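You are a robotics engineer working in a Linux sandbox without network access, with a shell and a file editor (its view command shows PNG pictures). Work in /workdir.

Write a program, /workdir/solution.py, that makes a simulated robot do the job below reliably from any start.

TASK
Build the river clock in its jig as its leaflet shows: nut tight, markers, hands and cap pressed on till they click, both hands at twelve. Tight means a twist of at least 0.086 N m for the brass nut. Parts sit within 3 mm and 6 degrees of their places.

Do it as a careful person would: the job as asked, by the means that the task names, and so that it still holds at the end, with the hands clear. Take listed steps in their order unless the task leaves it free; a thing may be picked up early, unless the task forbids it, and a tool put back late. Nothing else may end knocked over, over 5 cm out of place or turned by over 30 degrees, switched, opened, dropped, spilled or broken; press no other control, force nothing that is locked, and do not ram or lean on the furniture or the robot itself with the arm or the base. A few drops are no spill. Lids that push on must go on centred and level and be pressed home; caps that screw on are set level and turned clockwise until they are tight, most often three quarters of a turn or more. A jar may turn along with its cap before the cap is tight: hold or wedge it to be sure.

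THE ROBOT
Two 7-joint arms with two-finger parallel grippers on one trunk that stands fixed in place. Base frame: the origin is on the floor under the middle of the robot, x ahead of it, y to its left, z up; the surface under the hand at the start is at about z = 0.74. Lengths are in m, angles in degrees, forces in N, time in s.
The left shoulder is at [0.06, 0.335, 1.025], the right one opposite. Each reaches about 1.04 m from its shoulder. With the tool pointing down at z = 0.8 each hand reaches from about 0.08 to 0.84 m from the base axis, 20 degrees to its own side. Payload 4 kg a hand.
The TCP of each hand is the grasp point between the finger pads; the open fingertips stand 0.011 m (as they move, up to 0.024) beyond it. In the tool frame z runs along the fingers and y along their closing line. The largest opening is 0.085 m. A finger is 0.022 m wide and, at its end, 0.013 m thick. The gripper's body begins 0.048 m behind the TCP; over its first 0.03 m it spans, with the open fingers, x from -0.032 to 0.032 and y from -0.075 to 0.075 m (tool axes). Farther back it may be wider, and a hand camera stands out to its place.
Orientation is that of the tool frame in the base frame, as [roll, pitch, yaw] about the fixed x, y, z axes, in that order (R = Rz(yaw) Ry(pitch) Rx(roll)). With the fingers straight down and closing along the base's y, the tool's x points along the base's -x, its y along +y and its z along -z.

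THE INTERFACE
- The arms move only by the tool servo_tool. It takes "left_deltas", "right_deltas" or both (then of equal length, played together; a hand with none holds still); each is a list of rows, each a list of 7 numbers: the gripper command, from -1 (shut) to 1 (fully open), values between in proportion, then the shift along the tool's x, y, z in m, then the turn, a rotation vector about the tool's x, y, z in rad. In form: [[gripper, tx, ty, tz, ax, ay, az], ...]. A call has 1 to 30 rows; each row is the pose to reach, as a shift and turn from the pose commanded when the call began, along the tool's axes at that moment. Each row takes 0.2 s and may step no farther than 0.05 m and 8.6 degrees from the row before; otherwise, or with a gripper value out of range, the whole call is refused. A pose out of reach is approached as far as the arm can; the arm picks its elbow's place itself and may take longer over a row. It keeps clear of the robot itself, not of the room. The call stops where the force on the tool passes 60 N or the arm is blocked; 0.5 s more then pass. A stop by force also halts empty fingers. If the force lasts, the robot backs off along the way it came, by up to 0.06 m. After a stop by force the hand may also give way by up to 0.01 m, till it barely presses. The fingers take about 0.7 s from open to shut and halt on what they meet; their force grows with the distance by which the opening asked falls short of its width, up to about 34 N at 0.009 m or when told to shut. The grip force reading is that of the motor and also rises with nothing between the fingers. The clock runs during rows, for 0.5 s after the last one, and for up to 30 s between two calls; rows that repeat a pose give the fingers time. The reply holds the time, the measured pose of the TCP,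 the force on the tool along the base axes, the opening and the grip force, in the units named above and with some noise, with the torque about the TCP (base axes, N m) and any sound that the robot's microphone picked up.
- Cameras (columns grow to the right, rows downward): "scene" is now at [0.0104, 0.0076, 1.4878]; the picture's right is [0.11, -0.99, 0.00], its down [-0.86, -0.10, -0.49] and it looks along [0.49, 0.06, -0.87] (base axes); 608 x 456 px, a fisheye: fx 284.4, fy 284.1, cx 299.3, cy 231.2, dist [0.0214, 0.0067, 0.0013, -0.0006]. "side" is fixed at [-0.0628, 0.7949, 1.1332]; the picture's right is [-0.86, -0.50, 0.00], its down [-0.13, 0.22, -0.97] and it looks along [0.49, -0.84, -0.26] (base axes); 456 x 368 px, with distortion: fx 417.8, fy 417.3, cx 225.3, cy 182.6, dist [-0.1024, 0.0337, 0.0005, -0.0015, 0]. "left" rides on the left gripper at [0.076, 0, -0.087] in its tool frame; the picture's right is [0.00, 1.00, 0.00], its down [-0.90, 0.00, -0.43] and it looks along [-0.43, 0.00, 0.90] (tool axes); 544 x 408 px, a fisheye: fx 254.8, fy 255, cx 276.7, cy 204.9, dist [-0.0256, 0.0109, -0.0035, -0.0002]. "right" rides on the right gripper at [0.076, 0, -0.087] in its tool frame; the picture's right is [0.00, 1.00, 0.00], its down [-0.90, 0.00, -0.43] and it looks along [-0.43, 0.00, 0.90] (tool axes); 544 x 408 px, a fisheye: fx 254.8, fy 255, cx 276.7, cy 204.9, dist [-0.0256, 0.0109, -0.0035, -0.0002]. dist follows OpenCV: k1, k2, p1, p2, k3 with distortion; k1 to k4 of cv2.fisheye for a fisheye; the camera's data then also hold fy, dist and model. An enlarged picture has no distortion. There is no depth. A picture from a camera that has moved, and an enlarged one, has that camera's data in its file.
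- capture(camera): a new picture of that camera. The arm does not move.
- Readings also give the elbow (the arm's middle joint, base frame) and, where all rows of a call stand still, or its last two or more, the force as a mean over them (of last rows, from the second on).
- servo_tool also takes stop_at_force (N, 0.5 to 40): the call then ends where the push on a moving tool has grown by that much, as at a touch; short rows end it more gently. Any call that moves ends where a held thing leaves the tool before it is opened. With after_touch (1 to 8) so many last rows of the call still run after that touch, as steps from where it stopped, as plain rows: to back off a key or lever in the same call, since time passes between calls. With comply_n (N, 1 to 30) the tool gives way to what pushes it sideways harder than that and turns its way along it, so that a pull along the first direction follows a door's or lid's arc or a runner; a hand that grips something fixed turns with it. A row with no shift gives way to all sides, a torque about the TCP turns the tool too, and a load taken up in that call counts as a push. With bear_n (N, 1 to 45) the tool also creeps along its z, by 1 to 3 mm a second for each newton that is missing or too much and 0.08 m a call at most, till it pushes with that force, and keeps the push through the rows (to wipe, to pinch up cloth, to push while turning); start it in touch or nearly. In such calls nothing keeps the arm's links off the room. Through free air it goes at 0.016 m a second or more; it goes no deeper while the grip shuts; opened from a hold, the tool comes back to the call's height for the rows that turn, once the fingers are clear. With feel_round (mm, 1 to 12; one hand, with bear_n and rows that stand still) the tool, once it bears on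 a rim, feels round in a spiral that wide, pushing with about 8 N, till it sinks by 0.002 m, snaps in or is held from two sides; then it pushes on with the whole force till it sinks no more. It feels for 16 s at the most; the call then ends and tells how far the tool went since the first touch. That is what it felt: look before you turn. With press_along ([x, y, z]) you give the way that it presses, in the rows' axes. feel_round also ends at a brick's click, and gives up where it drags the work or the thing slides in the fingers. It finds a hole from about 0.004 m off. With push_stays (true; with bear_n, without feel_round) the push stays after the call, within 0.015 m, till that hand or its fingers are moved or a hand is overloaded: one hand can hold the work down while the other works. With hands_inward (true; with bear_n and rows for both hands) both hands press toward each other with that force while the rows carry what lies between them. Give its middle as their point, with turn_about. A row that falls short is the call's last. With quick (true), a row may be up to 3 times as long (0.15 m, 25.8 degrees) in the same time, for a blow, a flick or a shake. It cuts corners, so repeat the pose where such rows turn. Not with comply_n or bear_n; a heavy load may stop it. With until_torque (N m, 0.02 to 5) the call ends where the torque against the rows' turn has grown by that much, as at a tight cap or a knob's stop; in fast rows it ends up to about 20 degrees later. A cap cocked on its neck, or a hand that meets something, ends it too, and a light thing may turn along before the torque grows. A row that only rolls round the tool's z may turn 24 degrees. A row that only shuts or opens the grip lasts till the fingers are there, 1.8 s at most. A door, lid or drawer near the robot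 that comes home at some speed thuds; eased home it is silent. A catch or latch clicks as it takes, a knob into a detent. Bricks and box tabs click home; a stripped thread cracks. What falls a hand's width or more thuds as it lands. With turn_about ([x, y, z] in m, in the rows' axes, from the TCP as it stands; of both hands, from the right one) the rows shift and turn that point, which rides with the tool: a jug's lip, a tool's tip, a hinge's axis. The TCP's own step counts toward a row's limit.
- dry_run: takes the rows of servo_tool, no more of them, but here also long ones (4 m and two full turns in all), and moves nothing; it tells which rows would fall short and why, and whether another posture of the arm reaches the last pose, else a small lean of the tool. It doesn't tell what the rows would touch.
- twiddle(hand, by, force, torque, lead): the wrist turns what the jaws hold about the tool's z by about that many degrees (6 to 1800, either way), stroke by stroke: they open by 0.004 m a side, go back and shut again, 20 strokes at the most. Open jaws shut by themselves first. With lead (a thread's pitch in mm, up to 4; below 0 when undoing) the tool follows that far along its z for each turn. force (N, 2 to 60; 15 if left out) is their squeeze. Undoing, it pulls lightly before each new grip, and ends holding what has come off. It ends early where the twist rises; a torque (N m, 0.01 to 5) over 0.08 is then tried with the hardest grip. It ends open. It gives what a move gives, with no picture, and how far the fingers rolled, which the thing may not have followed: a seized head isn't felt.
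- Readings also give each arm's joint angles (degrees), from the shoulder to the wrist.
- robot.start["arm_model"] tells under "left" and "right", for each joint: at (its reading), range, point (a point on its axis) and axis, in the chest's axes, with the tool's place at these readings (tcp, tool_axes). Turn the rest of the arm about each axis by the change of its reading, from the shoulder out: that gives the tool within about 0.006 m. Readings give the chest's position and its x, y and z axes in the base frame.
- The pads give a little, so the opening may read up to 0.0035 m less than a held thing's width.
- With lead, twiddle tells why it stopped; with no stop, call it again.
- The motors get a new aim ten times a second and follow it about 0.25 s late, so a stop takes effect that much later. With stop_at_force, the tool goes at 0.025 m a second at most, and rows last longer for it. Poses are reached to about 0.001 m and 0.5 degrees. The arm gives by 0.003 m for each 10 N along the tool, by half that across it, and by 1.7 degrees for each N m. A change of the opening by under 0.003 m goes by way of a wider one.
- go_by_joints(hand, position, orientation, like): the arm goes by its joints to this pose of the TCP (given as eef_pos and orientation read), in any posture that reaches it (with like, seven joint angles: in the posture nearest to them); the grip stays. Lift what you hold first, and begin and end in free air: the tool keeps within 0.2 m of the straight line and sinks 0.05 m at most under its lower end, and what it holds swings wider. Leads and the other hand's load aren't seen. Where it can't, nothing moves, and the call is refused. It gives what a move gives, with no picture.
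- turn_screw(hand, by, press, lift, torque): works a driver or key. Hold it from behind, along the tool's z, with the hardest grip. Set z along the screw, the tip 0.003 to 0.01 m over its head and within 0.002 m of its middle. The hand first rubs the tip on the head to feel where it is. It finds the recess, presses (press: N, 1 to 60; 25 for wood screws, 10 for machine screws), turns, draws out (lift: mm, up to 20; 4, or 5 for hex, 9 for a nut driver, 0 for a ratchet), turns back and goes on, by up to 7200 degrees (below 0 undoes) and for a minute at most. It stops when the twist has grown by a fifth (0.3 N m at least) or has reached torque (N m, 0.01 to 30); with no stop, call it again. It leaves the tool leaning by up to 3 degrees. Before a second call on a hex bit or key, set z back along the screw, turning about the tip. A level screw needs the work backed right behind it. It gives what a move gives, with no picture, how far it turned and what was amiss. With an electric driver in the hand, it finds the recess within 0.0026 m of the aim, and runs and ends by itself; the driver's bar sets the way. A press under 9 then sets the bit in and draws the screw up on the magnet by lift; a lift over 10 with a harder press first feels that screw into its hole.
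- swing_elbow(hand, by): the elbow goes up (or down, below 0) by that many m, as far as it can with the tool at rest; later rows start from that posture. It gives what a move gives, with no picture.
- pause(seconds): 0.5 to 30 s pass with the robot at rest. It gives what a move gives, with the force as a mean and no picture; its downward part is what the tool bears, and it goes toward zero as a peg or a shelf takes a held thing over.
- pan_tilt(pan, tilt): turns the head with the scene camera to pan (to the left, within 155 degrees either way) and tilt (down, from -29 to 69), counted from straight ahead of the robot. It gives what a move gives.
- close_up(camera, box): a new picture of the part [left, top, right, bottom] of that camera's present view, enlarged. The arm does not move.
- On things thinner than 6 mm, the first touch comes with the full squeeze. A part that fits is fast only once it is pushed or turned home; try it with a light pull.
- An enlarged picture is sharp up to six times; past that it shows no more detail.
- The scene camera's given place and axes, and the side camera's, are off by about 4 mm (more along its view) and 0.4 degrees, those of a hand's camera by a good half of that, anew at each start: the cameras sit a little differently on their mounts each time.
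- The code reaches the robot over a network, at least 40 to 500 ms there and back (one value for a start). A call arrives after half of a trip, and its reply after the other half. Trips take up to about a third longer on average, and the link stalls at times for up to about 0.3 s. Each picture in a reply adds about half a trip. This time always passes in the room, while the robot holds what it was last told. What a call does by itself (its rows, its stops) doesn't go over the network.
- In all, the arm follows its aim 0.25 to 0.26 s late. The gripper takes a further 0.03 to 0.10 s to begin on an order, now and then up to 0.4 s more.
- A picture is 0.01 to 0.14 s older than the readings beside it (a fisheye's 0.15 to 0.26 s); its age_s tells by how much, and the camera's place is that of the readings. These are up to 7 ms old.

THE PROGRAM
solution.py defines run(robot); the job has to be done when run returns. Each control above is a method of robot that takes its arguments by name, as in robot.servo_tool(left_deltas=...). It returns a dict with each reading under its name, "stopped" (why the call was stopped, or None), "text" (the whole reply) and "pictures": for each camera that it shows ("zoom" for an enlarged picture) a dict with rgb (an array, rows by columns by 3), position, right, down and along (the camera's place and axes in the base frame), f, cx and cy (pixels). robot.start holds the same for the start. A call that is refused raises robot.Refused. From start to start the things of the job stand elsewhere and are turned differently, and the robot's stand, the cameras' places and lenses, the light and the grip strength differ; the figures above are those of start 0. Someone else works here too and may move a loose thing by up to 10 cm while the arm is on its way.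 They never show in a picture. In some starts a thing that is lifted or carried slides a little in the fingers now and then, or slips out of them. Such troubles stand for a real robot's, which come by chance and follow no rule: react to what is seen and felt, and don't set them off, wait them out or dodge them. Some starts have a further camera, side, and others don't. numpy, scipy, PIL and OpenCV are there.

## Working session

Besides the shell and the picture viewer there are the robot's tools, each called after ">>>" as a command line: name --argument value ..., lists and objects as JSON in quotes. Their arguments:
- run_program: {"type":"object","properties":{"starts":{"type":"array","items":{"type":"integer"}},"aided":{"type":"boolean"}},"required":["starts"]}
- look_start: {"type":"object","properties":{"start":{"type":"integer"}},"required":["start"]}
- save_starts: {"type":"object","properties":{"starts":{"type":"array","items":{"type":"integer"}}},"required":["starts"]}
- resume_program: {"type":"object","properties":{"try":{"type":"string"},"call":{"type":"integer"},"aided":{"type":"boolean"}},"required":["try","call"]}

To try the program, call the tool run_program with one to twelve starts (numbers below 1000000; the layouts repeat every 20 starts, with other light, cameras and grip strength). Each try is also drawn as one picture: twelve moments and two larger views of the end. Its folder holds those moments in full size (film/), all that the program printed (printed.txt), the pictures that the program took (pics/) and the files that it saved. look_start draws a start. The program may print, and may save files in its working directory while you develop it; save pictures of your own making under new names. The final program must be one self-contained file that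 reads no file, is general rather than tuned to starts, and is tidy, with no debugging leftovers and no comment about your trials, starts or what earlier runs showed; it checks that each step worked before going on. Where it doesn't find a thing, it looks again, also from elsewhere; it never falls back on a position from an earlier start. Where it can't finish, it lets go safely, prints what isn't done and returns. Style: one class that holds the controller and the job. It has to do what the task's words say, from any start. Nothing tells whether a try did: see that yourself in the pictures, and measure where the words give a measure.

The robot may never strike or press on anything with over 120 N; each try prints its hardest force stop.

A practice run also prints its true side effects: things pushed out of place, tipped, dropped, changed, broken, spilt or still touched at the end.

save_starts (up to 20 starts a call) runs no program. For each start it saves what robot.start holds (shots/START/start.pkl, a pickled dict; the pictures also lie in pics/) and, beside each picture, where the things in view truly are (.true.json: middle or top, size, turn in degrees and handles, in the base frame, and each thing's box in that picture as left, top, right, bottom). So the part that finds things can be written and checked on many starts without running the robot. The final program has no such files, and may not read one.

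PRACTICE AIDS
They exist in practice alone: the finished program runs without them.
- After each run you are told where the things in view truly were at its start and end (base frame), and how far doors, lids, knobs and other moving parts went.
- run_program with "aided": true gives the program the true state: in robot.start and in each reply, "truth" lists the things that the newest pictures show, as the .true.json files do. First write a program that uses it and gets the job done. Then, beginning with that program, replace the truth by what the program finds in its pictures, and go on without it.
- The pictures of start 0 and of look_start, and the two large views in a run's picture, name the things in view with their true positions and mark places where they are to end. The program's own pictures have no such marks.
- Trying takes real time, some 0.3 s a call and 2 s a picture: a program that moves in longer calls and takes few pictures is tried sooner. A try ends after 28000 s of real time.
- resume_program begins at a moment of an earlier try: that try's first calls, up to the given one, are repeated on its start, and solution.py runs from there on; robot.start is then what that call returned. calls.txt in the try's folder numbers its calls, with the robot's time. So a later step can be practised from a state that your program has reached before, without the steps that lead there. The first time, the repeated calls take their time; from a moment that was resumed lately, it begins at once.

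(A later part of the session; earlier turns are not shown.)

```bash
cd /workdir; sed -n 1220,1800p dev/clock.py
```

```text
        """Bring the dial down, clear of the pins; return its pose and whether it found the thread."""
        step = THREAD_TOP + DIAL_THICKNESS
        self.carry_by(2 * MM, z=step + 5 * MM - dial[2])
        dial[2], held_up, threaded = step + 5 * MM, False, False
        while dial[2] > FACE + 3 * MM and dial[2] - self.clasp[2] < DIAL_THICKNESS + 0.02:
            depth = min(0.011, dial[2] - FACE + 2 * MM)
            self.sway_down(depth, 3 * MM * (held_up or not threaded), threaded)
            before, dial = dial[2], dial - [0, 0, depth, 0]
            with suppress(RuntimeError):
                dial = self.see_dial(dial + [0, 0, depth / 2, 0], 3 * MM)
            held_up = before - dial[2] < depth / 2
            if not threaded and dial[2] < step - 3 * MM:
                self.carry_by(MM, *PIN_ROOM * toward(self.jig[3])[:2])
                threaded = True
        return dial, threaded

    def set_dial(self):
        try:
            home = self.fetch_dial()
            dial, threaded = self.lower_dial(self.align_dial(home))
            if not threaded:
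                dial = self.carry_dial(dial, home)
                self.carry_by(3 * MM, z=max(home[2] - dial[2], BENCH + 0.012 - self.clasp[2]))
                raise RuntimeError("it didn't go down to its seat")
        finally:
            if self.clasp is not None:
                self.unclasp()
        self.park("left")

    def nudge_dial(self):
        """Press the dial's flat side down and away from the pins, on which it may have caught."""
        way = toward(self.jig[3])
        self.travel("right", at(self.axis, FACE + 0.025 + fingertip(0)) - 0.042 * way, tool(90), 0)
        self.probe("right", 0.027, 3)
        place, turn = self.aim["right"]
        self.follow("right", [(place + row * 0.2 * MM * way, turn) for row in range(20)], bear_n=8)
        self.anchor("right", self.pose("right")[0])

    def check_dial(self, marked=False):
        if self.failures and self.twelve is None:
            self.nudge_dial()
        view = self.look_down("right", at(self.axis, FACE), 0.217, 0.115, 0.03)
        dial, score = fit(view, dial_outline(marked), [*at(self.axis, FACE), self.jig[3]],
                          [6 * MM, 6 * MM, 4 * MM, 10], 2 * MM)
        if (score < FOUND or apart(dial, self.axis) > 4 * MM or abs(dial[2] - FACE) > 3 * MM
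                or abs(dial[3] - self.jig[3]) > 5.5):
            raise RuntimeError("the dial doesn't sit right in the jig")
        if self.twelve is None:
            self.reference = list(self.rounds())
        self.axis, self.twelve = at((self.axis + dial[:3]) / 2, FACE), dial[3]

    # --- Fetching a small part -------------------------------------------------------------------

    def guesses(self, part):
        """Rough poses of a part on its tray, from ever newer looks at the bench."""
        for number, views in enumerate(self.surveys("right")):
            if number == 0 and self.failures:
                continue
            if number or not self.stock:
                self.stock, self.trays = spot_parts(views, self.loose), spot_trays(views)
            for index, (kind, pose) in enumerate(self.stock):
                if kind is part:
                    del self.stock[index]
                    self.home = pose[:3]
                    yield pose
                    break

    def see(self, part, guess, span, turn):
        """The pose of an upright small part near a guess, its score and the view."""
        guess = np.array(guess)
        view = self.look("right", guess[:3] + part.middle[0] * toward(guess[3]),
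                         0.04 + part.middle[0] / 2)
        return *fit_solid(view, partial(part_outline, part), guess,
                          [span, span, 0, turn if part.blade.size else 0], 1.5 * MM), view

    def pinch(self, part):
        """Take a washer that lies flat, with a light grip and the tips pressed on the ground."""
        self.bear("right", 8)
        self.shift("right", -3.5 * MM * UP)
        self.take("right", 2 * part.radius, shut=2 * part.radius - 7 * MM)

    def grasp(self, part, guess, play=0.011):
        """Grip an upright part near a guess; False if it isn't there."""
        width = 2 * part.radius
        self.travel("right", guess[:3] + 0.055 * UP, tool(guess[3]), width + play)
        pose, score, view = self.see(part, guess, 0.01, 12)
        face = project(view, placed(arc(0.75 * part.radius, part.wall), pose[None])[:, :, 0])
        face = cv2.remap(view.rgb, face, None, cv2.INTER_LINEAR)
        if score < FOUND or tray_green(face).mean() > 0.6:
            return False
        self.colours[id(part)] += part_palette(view, part, pose)
        place = pose[:3] + (part.bite + fingertip(width)) * UP
        if self.descend(place, tool(pose[3])):
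            self.take("right", width)
        elif self.height("right") > place[2] - min(part.bite, 0) + 2.5 * MM:
            raise RuntimeError("the fingers met something on their way down")
        elif part.thin:
            turn = tool(pose[3], PINCH_LEAN)
            corner = turn.apply([-7 * MM, 0, fingertip(width)])
            self.anchor("right", place + 0.012 * UP)
            self.settle("right", pose[:3] + 4 * MM * UP - corner, turn)
            self.pinch(part)
        else:
            self.take("right", width)
        self.note_held(pose[:3])
        self.misses = []
        return True

    def note_held(self, origin):
        tcp, turn = self.pose("right")
        self.in_hand = turn.inv().apply(origin - tcp) * [1, 0, 1]
        self.lifted, self.laid = True, None

    def obtain(self, part, target):
        """Get a part into the fingers; False if it turns out to be on its target already."""
        if self.clicks:
            return False
        if not self.lifted and (self.failures < 2 or self.failures % 3 == 0):
            if any(self.grasp(part, guess) for guess in self.guesses(part)):
                return True
        return self.retrieve(part, target)

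    # --- A small part that has gone astray -------------------------------------------------------

    def obstacles(self):
        """What stands on the bench by now."""
        def on_jig(x, y):
            return self.jig[:3] + yawed(self.jig[3]).apply([x, y, 0]) * MM

        blocks = [block(on_jig(-9.5, 0), TRAY, half=(90 * MM, 85 * MM), yaw=self.jig[3]),
                  block(self.jig, POCKET + 5 * MM, half=(38 * MM, 38 * MM), yaw=self.jig[3]),
                  block(self.jig, RUBBER.seat, half=(28 * MM, 28 * MM), yaw=self.jig[3]),
                  block(self.axis, SHAFT_TIP, BUSH_WIDTH / 2, bottom=RUBBER.seat), *self.trays]
        blocks += [block(on_jig(x, y), POSTS, 7 * MM) for x in (-49.5, 49.5) for y in (-49.5, 49.5)]
        blocks += [block(on_jig(-84, y), POSTS + 11 * MM, 5 * MM) for y in (-26, 26)]
        blocks += [part_block(part, pose) for part, pose in self.stock + self.mounted]
        if self.twelve is not None:
            blocks.append(block(self.axis, FACE, DIAL_RADIUS, bottom=FACE - DIAL_THICKNESS))
        return blocks

    def ground(self, point):
        """The height of what lies under a point."""
        return max([BENCH] + [one.top for one in self.obstacles()
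                              if beside(one, point) < 0 and one.top < point[2] + 3 * MM])

    def follow_trays(self, part):
        """Take stock anew, less a part that is astray, if the head sees that a tray has moved."""
        before, self.trays = self.trays, spot_trays(self.views)
        if len(before) != len(self.trays) or any(
                apart(old.centre, new.centre) > 6 * MM for old, new in zip(before, self.trays)):
            self.stock = spot_parts(self.views, without(self.loose, part))

    def sightings(self, part, seat):
        """Rough places where the middle of a part may have come to lie, the likeliest first."""
        if self.laid is not None:
            yield self.laid
        home = seat if self.home is None else self.home + part.middle
        way = np.linspace(home, seat, 20)
        for number, (earlier, views) in enumerate(zip(self.reference, self.rounds())):
            if number == 0:
                self.follow_trays(part)
            places, obstacles, shade = [], self.obstacles(), tray_shade(views)
            for view, before in zip(views, earlier):
                for blob in spot_changes(view, before, self.mounted + self.stock):
                    heights = np.arange(SHAFT_TIP, BENCH, -MM)[:, None]
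                    sight = through(view.origin, blob.centre, heights)
                    free = np.cumsum(overlap(obstacles, sight) > 0) == 0
                    place = sight[max(0, free.sum() - 7)]
                    astray = min(apart(place, one) for one in way) / 0.03
                    places.append((astray + unlikeness(part, blob, shade, 10), place))
            places.sort(key=lambda pair: pair[0])
            yield from (place for doubt, place in places[:3] if doubt < 6)
            if number == 0:
                yield from (seat + part.entry / 2 * UP, home)
            yield from (place for _, place in places[:6])

    def examine(self, part, guess, known):
        """Look at a place from two sides, clear of the dial, and fit a part to what is there."""
        def stations(way, near):
            eyes = [at(guess, CRUISE - CAMERA_PLACE[2]) + reach * toward(way)
                    for reach in (near, near + 0.13)]
            return [(eye, (way + 90) % 180) for eye in eyes]

        def cost(option):
            total = option[1] / 10 + abs(wrap(option[0] - 60 * self.examined)) / 1e5
            for eye, yaw in stations(*option):
                total += outside(eye, (0.33, -0.25), (0.6, 0.3))
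                total += strain(eye - tool(yaw).apply(CAMERA_PLACE), tool(yaw)) * 5 * MM
                total += sum(max(0, DIAL_RADIUS + 0.015 - apart(through(eye, guess, z), self.axis))
                             for z in (FACE - DIAL_THICKNESS, FACE)
                             if z > guess[2] + 0.01 and self.twelve is not None)
            return total

        option = min(itertools.product(range(0, 360, 30), (-0.05, 0, 0.05, 0.1)), key=cost)
        self.examined += 1
        views = [self.look_from("right", eye, yaw, guess, 0.04 + part.middle[0], 0.03)
                 for eye, yaw in stations(*option)]
        colours = self.colours[id(part)]
        return fit_tumbled(views, part, colours / max(colours.sum(), 1), guess, known)

    def search(self, part, target):
        """How and where a part lies."""
        seat, seen = target[:3] + yawed(target[3]).apply(part.middle), []
        for guess in self.sightings(part, seat):
            if all(np.linalg.norm(guess - other) > 8 * MM for other in seen):
                seen.append(guess)
                known = self.stock + [(kind, pose) for kind, pose in self.mounted
                                      if max(apart(guess, seat), apart(pose, target)) > 8 * MM]
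                found = self.examine(part, guess, known)
                below = apart(found.origin, target) < 4 * MM and found.origin[2] < part.seat - 5 * MM
                if found.score > 2 * FOUND and found.middle[2] > BENCH - 8 * MM and not below:
                    self.laid = found.middle
                    return found
        self.laid = None
        raise RuntimeError("it isn't to be seen")

    def grips(self, part, found):
        """Ways to take a part; the cheapest let the tool stand it up by a change of its lean."""
        head = found.origin + part.wall / 2 * found.up
        under = part.wall / 2 * abs(found.up[2]) + part.radius * np.hypot(*found.up[:2])
        ground = self.ground(found.middle)
        aloft = head[2] - under - ground > 4 * MM
        floor = head[2] - under - MM if aloft else ground
        above = max(head[2] - floor, under)
        most, stands = 25 if part.blade.size else MOST_LEAN, found.up[2] > STANDS
        for turned, lean, aside, play in itertools.product(
                range(0, 360, 15), range(-40, 51, 10), np.arange(-7, 8, 3.5) * MM, (0.011, 0.006)):
            yaw = 45 + wrap(found.yaw + turned - 45)
            sin, cos = np.sin(np.radians(lean)), np.cos(np.radians(lean))
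            depth = (above - 11 * MM * abs(sin) - aside * sin) / cos
            turn = tool(yaw, lean)
            up = turn.inv().apply(found.up)
            upright = np.degrees(np.arctan2(up[0], -up[2]))
            later = np.clip(upright, LEAST_LEAN, most) if abs(up[1]) < 0.6 else 0
            plain = lean == 0 and abs(aside) < MM
            if part.blade.size:
                askew = abs(np.sin(np.radians(turned))) + (90 < turned < 270) / 8
                plain = plain and turned == 0
            elif stands:
                askew = abs(np.cos(np.radians(turned))) * np.hypot(*found.up[:2]) / 4
            else:
                askew = min(abs(up[1]), 0.5)
            width = max(2 * part.radius, (part.top + part.stem) * abs(up[1]))
            across = up[1] * part.stem / 2
            cost = (150 * askew + min(abs(upright - later), 30 + abs(upright - later) / 3)
                    + abs(lean) / 3 + abs(yaw - 90) / 30 + abs(aside) / MM + 15 * (play < 0.01)
                    + 30 * (stands and not plain) + 40 * max(0, min(3 * MM, under / 2) - depth) / MM)
            yield SimpleNamespace(
                cost=cost, turn=turn, yaw=yaw, later=later, aloft=aloft, plain=plain, width=width,
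                play=play, tips=at(head, floor + above) - turn.apply([aside, across, -depth]))

    def plan_grip(self, part, found):
        """The best grip for which the gripper has room all the way in and the arm has reach."""
        obstacles, best = self.obstacles() + KEEP_OUT, None
        for grip in sorted(self.grips(part, found), key=lambda grip: grip.cost):
            if best and grip.cost > best.cost:
                break
            back = grip.turn.apply(-UP)
            way = grip.tips + np.array([min(out, 0.07) * back + max(0, out - 0.07) * UP
                                        for out in np.arange(0, 0.13, 0.014)])
            hull = way[:, None] + grip.turn.apply(gripper_hull(grip.width + grip.play))
            tcps = [way[0] + 0.024 * back, at(way[-1] + 0.024 * back, CRUISE)]
            grip.cost += (40 * max(0, overlap(obstacles, hull, 2.5 * MM).max() / MM - 1)
                          + 2 * overlap(obstacles, hull[0], 8 * MM).max() / MM
                          + 6 * max(strain(tcp, grip.turn) for tcp in tcps)
                          + 50 * sum(apart(miss.tips, grip.tips) < 0.01
                                     and abs(wrap(miss.yaw - grip.yaw, 180)) < 10
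                                     for miss in self.misses))
            if best is None or grip.cost < best.cost:
                best = grip
        return best

    def comes_loose(self, way):
        """Draw what the fingers hold a little way, and ease it back unless it comes freely."""
        start = self.pose("right")[0]
        self.anchor("right", start)
        self.shift("right", 3 * MM * way, MM)
        pull = -(self.call("pause", seconds=1)["right_ft_force"] @ way)
        self.width["right"] = self.state["right_opening"]
        self.check_hold("right")
        if pull > 1.3:
            self.move("right", start, step=MM)
        return pull <= 1.3

    def pick_up(self, part, found, grip):
        """Take a part however it lies; False if a light pull doesn't move it."""
        back = grip.turn.apply(-UP)
        place = grip.tips + fingertip(2 * part.radius) * back
        self.travel("right", place + 0.07 * back, grip.turn, grip.width + grip.play)
        try:
            if self.move("right", place + 0.012 * back, step=5 * MM, stop_at_force=4):
                self.move("right", place - 3 * MM * back * (not grip.aloft), step=2 * MM,
                          stop_at_force=4)
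            if (self.pose("right")[0] - place) @ back > 5 * MM:
                raise RuntimeError("the fingers met something on their way down")
            self.pinch(part) if part.thin and not grip.aloft else self.take("right")
            self.note_held(found.origin)
            free = self.state["right_opening"] < grip.width + 2.5 * MM and self.comes_loose(back)
            if not free:
                self.grip("right", grip.width + grip.play)
            return free
        finally:
            self.move("right", place + 0.07 * back, step=0.01)

    def lay_down(self, part, lean=0):
        """Set the held part down, with the tool at a lean, on a flat place that has room."""
        if part is RUBBER:
            rest = self.jig[:3] + yawed(self.jig[3]).apply([-0.08, JIG_BERTH, 0])
        elif part.blade.size and self.trays:
            rest = at(self.trays[0].centre, self.trays[0].top)
        else:
            rest = at(self.axis, FACE) + 0.043 * toward(self.twelve - 45)
        turn = tool(60 if part is RUBBER else LEAN_YAW, lean)
        self.travel("right", rest + (part.stem + 0.018) * UP - turn.apply(self.in_hand), turn)
        self.check_hold("right")
        self.probe("right", 0.035, 3, 1.5 * MM)
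        self.grip("right", self.state["right_opening"] + 0.01)
        self.shift("right", turn.apply(-0.025 * UP) + 0.02 * UP, 6 * MM)
        self.laid, self.misses = rest + 7 * MM * UP + turn.apply([part.middle[0], 0, 0]), []

    def retrieve(self, part, target):
        """Find a part again, stand it up and grip it; False if it is on its target."""
        if self.holds("right"):
            self.lay_down(part)
        elif part.thin and self.laid is None and self.see_seated(part, target) is not None:
            return False
        for _ in range(4):
            found = self.search(part, target)
            upright = found.up[2] > STANDS
            arrived = ((upright or part.stem) and apart(found.origin, target) < 3.5 * MM
                       and found.origin[2] - part.seat < MM + (not part.thin) * part.entry + 2 * MM)
            grip = self.plan_grip(part, found)
            self.misses.append(grip)
            if arrived and len(self.misses) == 1:
                return False
            levels = [self.ground(found.middle) + part.stem]
            levels += [TRAY for tray in self.trays if beside(tray, found.origin) < 0]
            level = min(levels, key=lambda z: abs(z - found.origin[2] - MM))
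            if (upright and grip.plain and abs(level - found.origin[2]) < 6 * MM
                    and (part.thin or len(self.misses) < 4)
                    and self.grasp(part, np.r_[at(found.origin, level), grip.yaw], grip.play)):
                return True
            if self.pick_up(part, found, grip):
                self.lay_down(part, grip.later)
            elif arrived:
                return False
        raise RuntimeError("it won't stand up")

    # --- Setting the small parts -----------------------------------------------------------------

    def straighten(self, part, target):
        """Turn a held clock hand to its target's yaw; return a part's offset and a view of it."""
        tcp, turn = self.pose("right")
        offset = turn.apply(self.in_hand)
        held, score, view = self.see(part, [*(tcp + offset), yaw_of(turn)], 3 * MM, 15)
        if score > FOUND:
            offset = held[:3] - view.tcp
        if part.blade.size:
            self.move("right", self.aim["right"][0],
                      yawed(wrap(target[3] - held[3])) * turn if score > FOUND else tool(target[3]))
        return offset, view

    def offer(self, part, target):
        """Carry the held part over its target; return the TCP's place for its seat, and a view."""
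        turn = tool(target[3], lean_of(self.aim["right"][1]))
        offset = turn.apply(self.in_hand)
        drop = -offset[2]
        way = np.linspace(self.aim["right"][0], target[:3], 40)
        over_shaft = min(apart(point, self.axis) for point in way) < 0.035
        top = SHAFT_TIP if over_shaft else FACE + 2 * MM
        self.bring("right", at(target, top + 0.012 + part.stem) - offset, turn,
                   TRAY + 0.014 + max(part.stem, -part.bite / 2) + drop)
        if part.stem and over_shaft:
            self.settle("right", at(target, FACE + 0.012 + part.stem + drop))
        self.check_hold("right")
        offset, view = self.straighten(part, target)
        return at(target[:3] - offset, part.seat + drop), view

    def release(self, part):
        self.grip("right", 2 * part.radius + 5.5 * MM)
        self.laid = None

    def see_seated(self, part, target, turn=12):
        """The pose of a part on the shaft as seen from above, or None if it isn't there."""
        gap, over = 2 * part.radius + 0.02, at(target, SHAFT_TIP + 0.035)
        if apart(self.aim["right"][0], target) > 0.01:
            self.travel("right", over, tool(target[3]), gap)
        else:
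            self.rise("right", SHAFT_TIP + 0.03)
            self.gap["right"] = gap
            self.settle("right", over, tool(target[3]) if part.blade.size else None)
        pose, score, view = self.see(part, target, 4 * MM, turn)
        # A part that sits too high seems to lie farther from the camera.
        near = apart(pose, target[:3] + MM * toward(bearing(view.origin - target[:3]))) < 3.6 * MM
        return pose if score > 0.6 * FOUND and near else None

    def confirm(self, part, target, turn=12):
        pose = self.see_seated(part, target, turn)
        if pose is None:
            raise RuntimeError("it doesn't sit on the shaft")
        self.axis = at(self.axis + (pose[:3] - self.axis) / 3, self.axis[2])
        return pose

    def note_set(self, part, pose):
        self.loose = without(self.loose, part)
        self.mounted.append((part, pose))

    def on_shaft(self, part, yaw):
        return np.r_[at(self.axis, part.seat), yaw]

    def set_washer(self, part):
        target = self.on_shaft(part, 90)
        if self.obtain(part, target):
            self.lower("right", self.offer(part, target)[0], part.entry)
            self.release(part)
        self.confirm(part, target)
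        self.note_set(part, target)

    def start_thread(self, target):
        """Put the held nut on its thread and give it a first turn."""
        self.lower("right", self.offer(NUT, target)[0], NUT.entry)
        if self.height("right") > NUT.seat + 5.5 * MM + self.in_hand[2]:
            self.bear("right", 5, feel_round=3)
        place, turn = self.aim["right"]
        self.follow("right", line("right", [(place, turn), (place, tool(target[3] - 140))], MM),
                    bear_n=4)
        self.anchor("right", self.pose("right")[0])
        self.grip("right", 2 * NUT.radius + 8 * MM)

    def set_nut(self):
        target = self.on_shaft(NUT, 130)
        height = NUT.seat + 3 * MM + fingertip(2 * NUT.radius)
        if self.obtain(NUT, target):
            self.start_thread(target)
        else:
            self.travel("right", at(target, height), tool(target[3] - 140), 2 * NUT.radius + 8 * MM)
        for _ in range(9):
            self.aim["right"] = (self.aim["right"][0], tool(target[3] - 140))
            self.anchor("right", at((self.pose("right")[0] + target[:3]) / 2, height))
            reply = self.call("twiddle", hand="right", by=360, force=15, torque=NUT_TORQUE,
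                              lead=NUT_LEAD)
            self.aim["right"], self.gap["right"] = self.pose("right"), self.state["right_opening"]
            if "rose to the torque" in reply["text"]:
                break
            if abs(self.gap["right"] - 2 * NUT.radius - 8 * MM) > 4 * MM:
                raise RuntimeError("the fingers lost it")
        else:
            raise RuntimeError("it doesn't come tight")
        self.confirm(NUT, target)
        self.note_set(NUT, target)

    def push(self):
        """Press on, yielding sideways, unless the part has clicked."""
        if not self.clicks:
            self.bear("right", PRESS_FORCE + 3 * min(self.failures, 4), comply_n=1.5)

    def insert(self, part, place, force=3):
        """Press the held part home and let go of it. A grip across the first frees a jam."""
        self.lower("right", place, part.entry, force)
        self.push()
        for turn in (-90, 90):
            if self.clicks or part.blade.size or self.height("right") < place[2]:
                break
            self.check_hold("right")
            self.release(part)
            self.move("right", self.aim["right"][0], yawed(turn) * self.aim["right"][1])
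            self.take("right", 2 * part.radius)
            self.push()
        self.release(part)

    def press(self, part, target):
        """Press a part home with the fingertips, unless it has clicked."""
        if not self.clicks:
            gap = 2 * part.bore + MM if part.bore else 0
            seated = part.seat + part.top + fingertip(gap)
            self.travel("right", at(target, seated + 0.014), tool(target[3]), gap)
            if not self.probe("right", 0.017, 3, 1.5 * MM):
                raise RuntimeError("it isn't in its place")
            self.push()
            if not self.clicks and abs(self.height("right") - seated) > MM:
                raise RuntimeError("it didn't click")
            self.clicks += 1

    def set_marker(self, hour):
        part = marker(hour)
        hole = np.r_[at(self.axis + HOUR_RADIUS * toward(self.twelve - 30 * hour), FACE), 90]
        if self.obtain(part, hole):
            place, view = self.offer(part, hole)
            seen, score = fit(view, arc(hole_radius(hour), 0), hole, [4 * MM, 4 * MM, 0, 0], MM)
            if score > FOUND:
                place += (seen - hole)[:3]
                self.twelve += wrap(bearing(seen[:3] - self.axis) - bearing(hole[:3] - self.axis)) / 2
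            self.insert(part, place)
        self.press(part, hole)
        self.note_set(part, hole)

    def twelve_on_shaft(self, part):
        return self.on_shaft(part, (self.jig[3] + self.twelve) / 2)

    def turn_to_twelve(self, part, slack):
        """Turn a clock hand on its shaft until it points to twelve."""
        target = self.twelve_on_shaft(part)
        for _ in range(4):
            pose = self.confirm(part, target, 180)
            pose[3] = wrap(pose[3])
            if abs(pose[3] - target[3]) < slack:
                return
            if self.grasp(part, pose + [0, 0, 1.5 * MM, 0]):
                self.straighten(part, target)
                self.release(part)
        raise RuntimeError("it doesn't point to twelve")

    def set_hand(self, part):
        target = self.twelve_on_shaft(part)
        if self.obtain(part, target):
            self.insert(part, self.offer(part, target)[0], 5)
        self.press(part, target)
        self.turn_to_twelve(part, 2.5)
        self.note_set(part, target)

    def set_cap(self):
        target = self.on_shaft(CAP, 90)
        if self.obtain(CAP, target):
            self.insert(CAP, self.offer(CAP, target)[0])
        self.press(CAP, target)
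        self.confirm(CAP, target)
        self.note_set(CAP, target)

    # --- The job ---------------------------------------------------------------------------------

    def steps(self):
        return [
            ("finding the jig", self.prepare),
            ("movement", self.set_movement),
            ("movement check", self.check_movement),
            ("rubber washer", partial(self.set_washer, RUBBER)),
            ("dial", self.set_dial),
            ("dial check", self.check_dial),
            ("steel washer", partial(self.set_washer, STEEL)),
            ("nut", self.set_nut),
            ("dial check", self.check_dial),
            *((f"marker {hour}", partial(self.set_marker, hour))
              for hour in (12, 3, 6, 9, 4, 5, 7, 8, 10, 11, 1, 2)),
            ("dial check", partial(self.check_dial, True)),
            ("hour hand", partial(self.set_hand, HOUR)),
            ("minute hand", partial(self.set_hand, MINUTE)),
            ("cap", self.set_cap),
            ("hand check", partial(self.turn_to_twelve, MINUTE, 4)),
        ]

    def attempt(self, name, step):
        """Do a step, anew if it goes wrong; whether it worked."""
        self.begin_step()
        for _ in range(TRIES):
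            try:
                self.unhand()
                step()
                return True
            except (RuntimeError, self.robot.Refused) as trouble:
                print(f"{name}: {trouble}")
                self.failures += 1
        return False

    def clear_away(self, hand):
        self.put_back(hand)
        self.park(hand)

    def build(self):
        steps = self.steps()
        while steps and self.attempt(*steps[0]):
            steps.pop(0)
        for hand in ("right", "left"):
            self.attempt(f"clearing the {hand} hand", partial(self.clear_away, hand))
        if steps:
            print("Not done:", ", ".join(name for name, _ in steps))
        else:
            print("The clock is built.")


def run(robot):
    ClockBuilder(robot).build()
```

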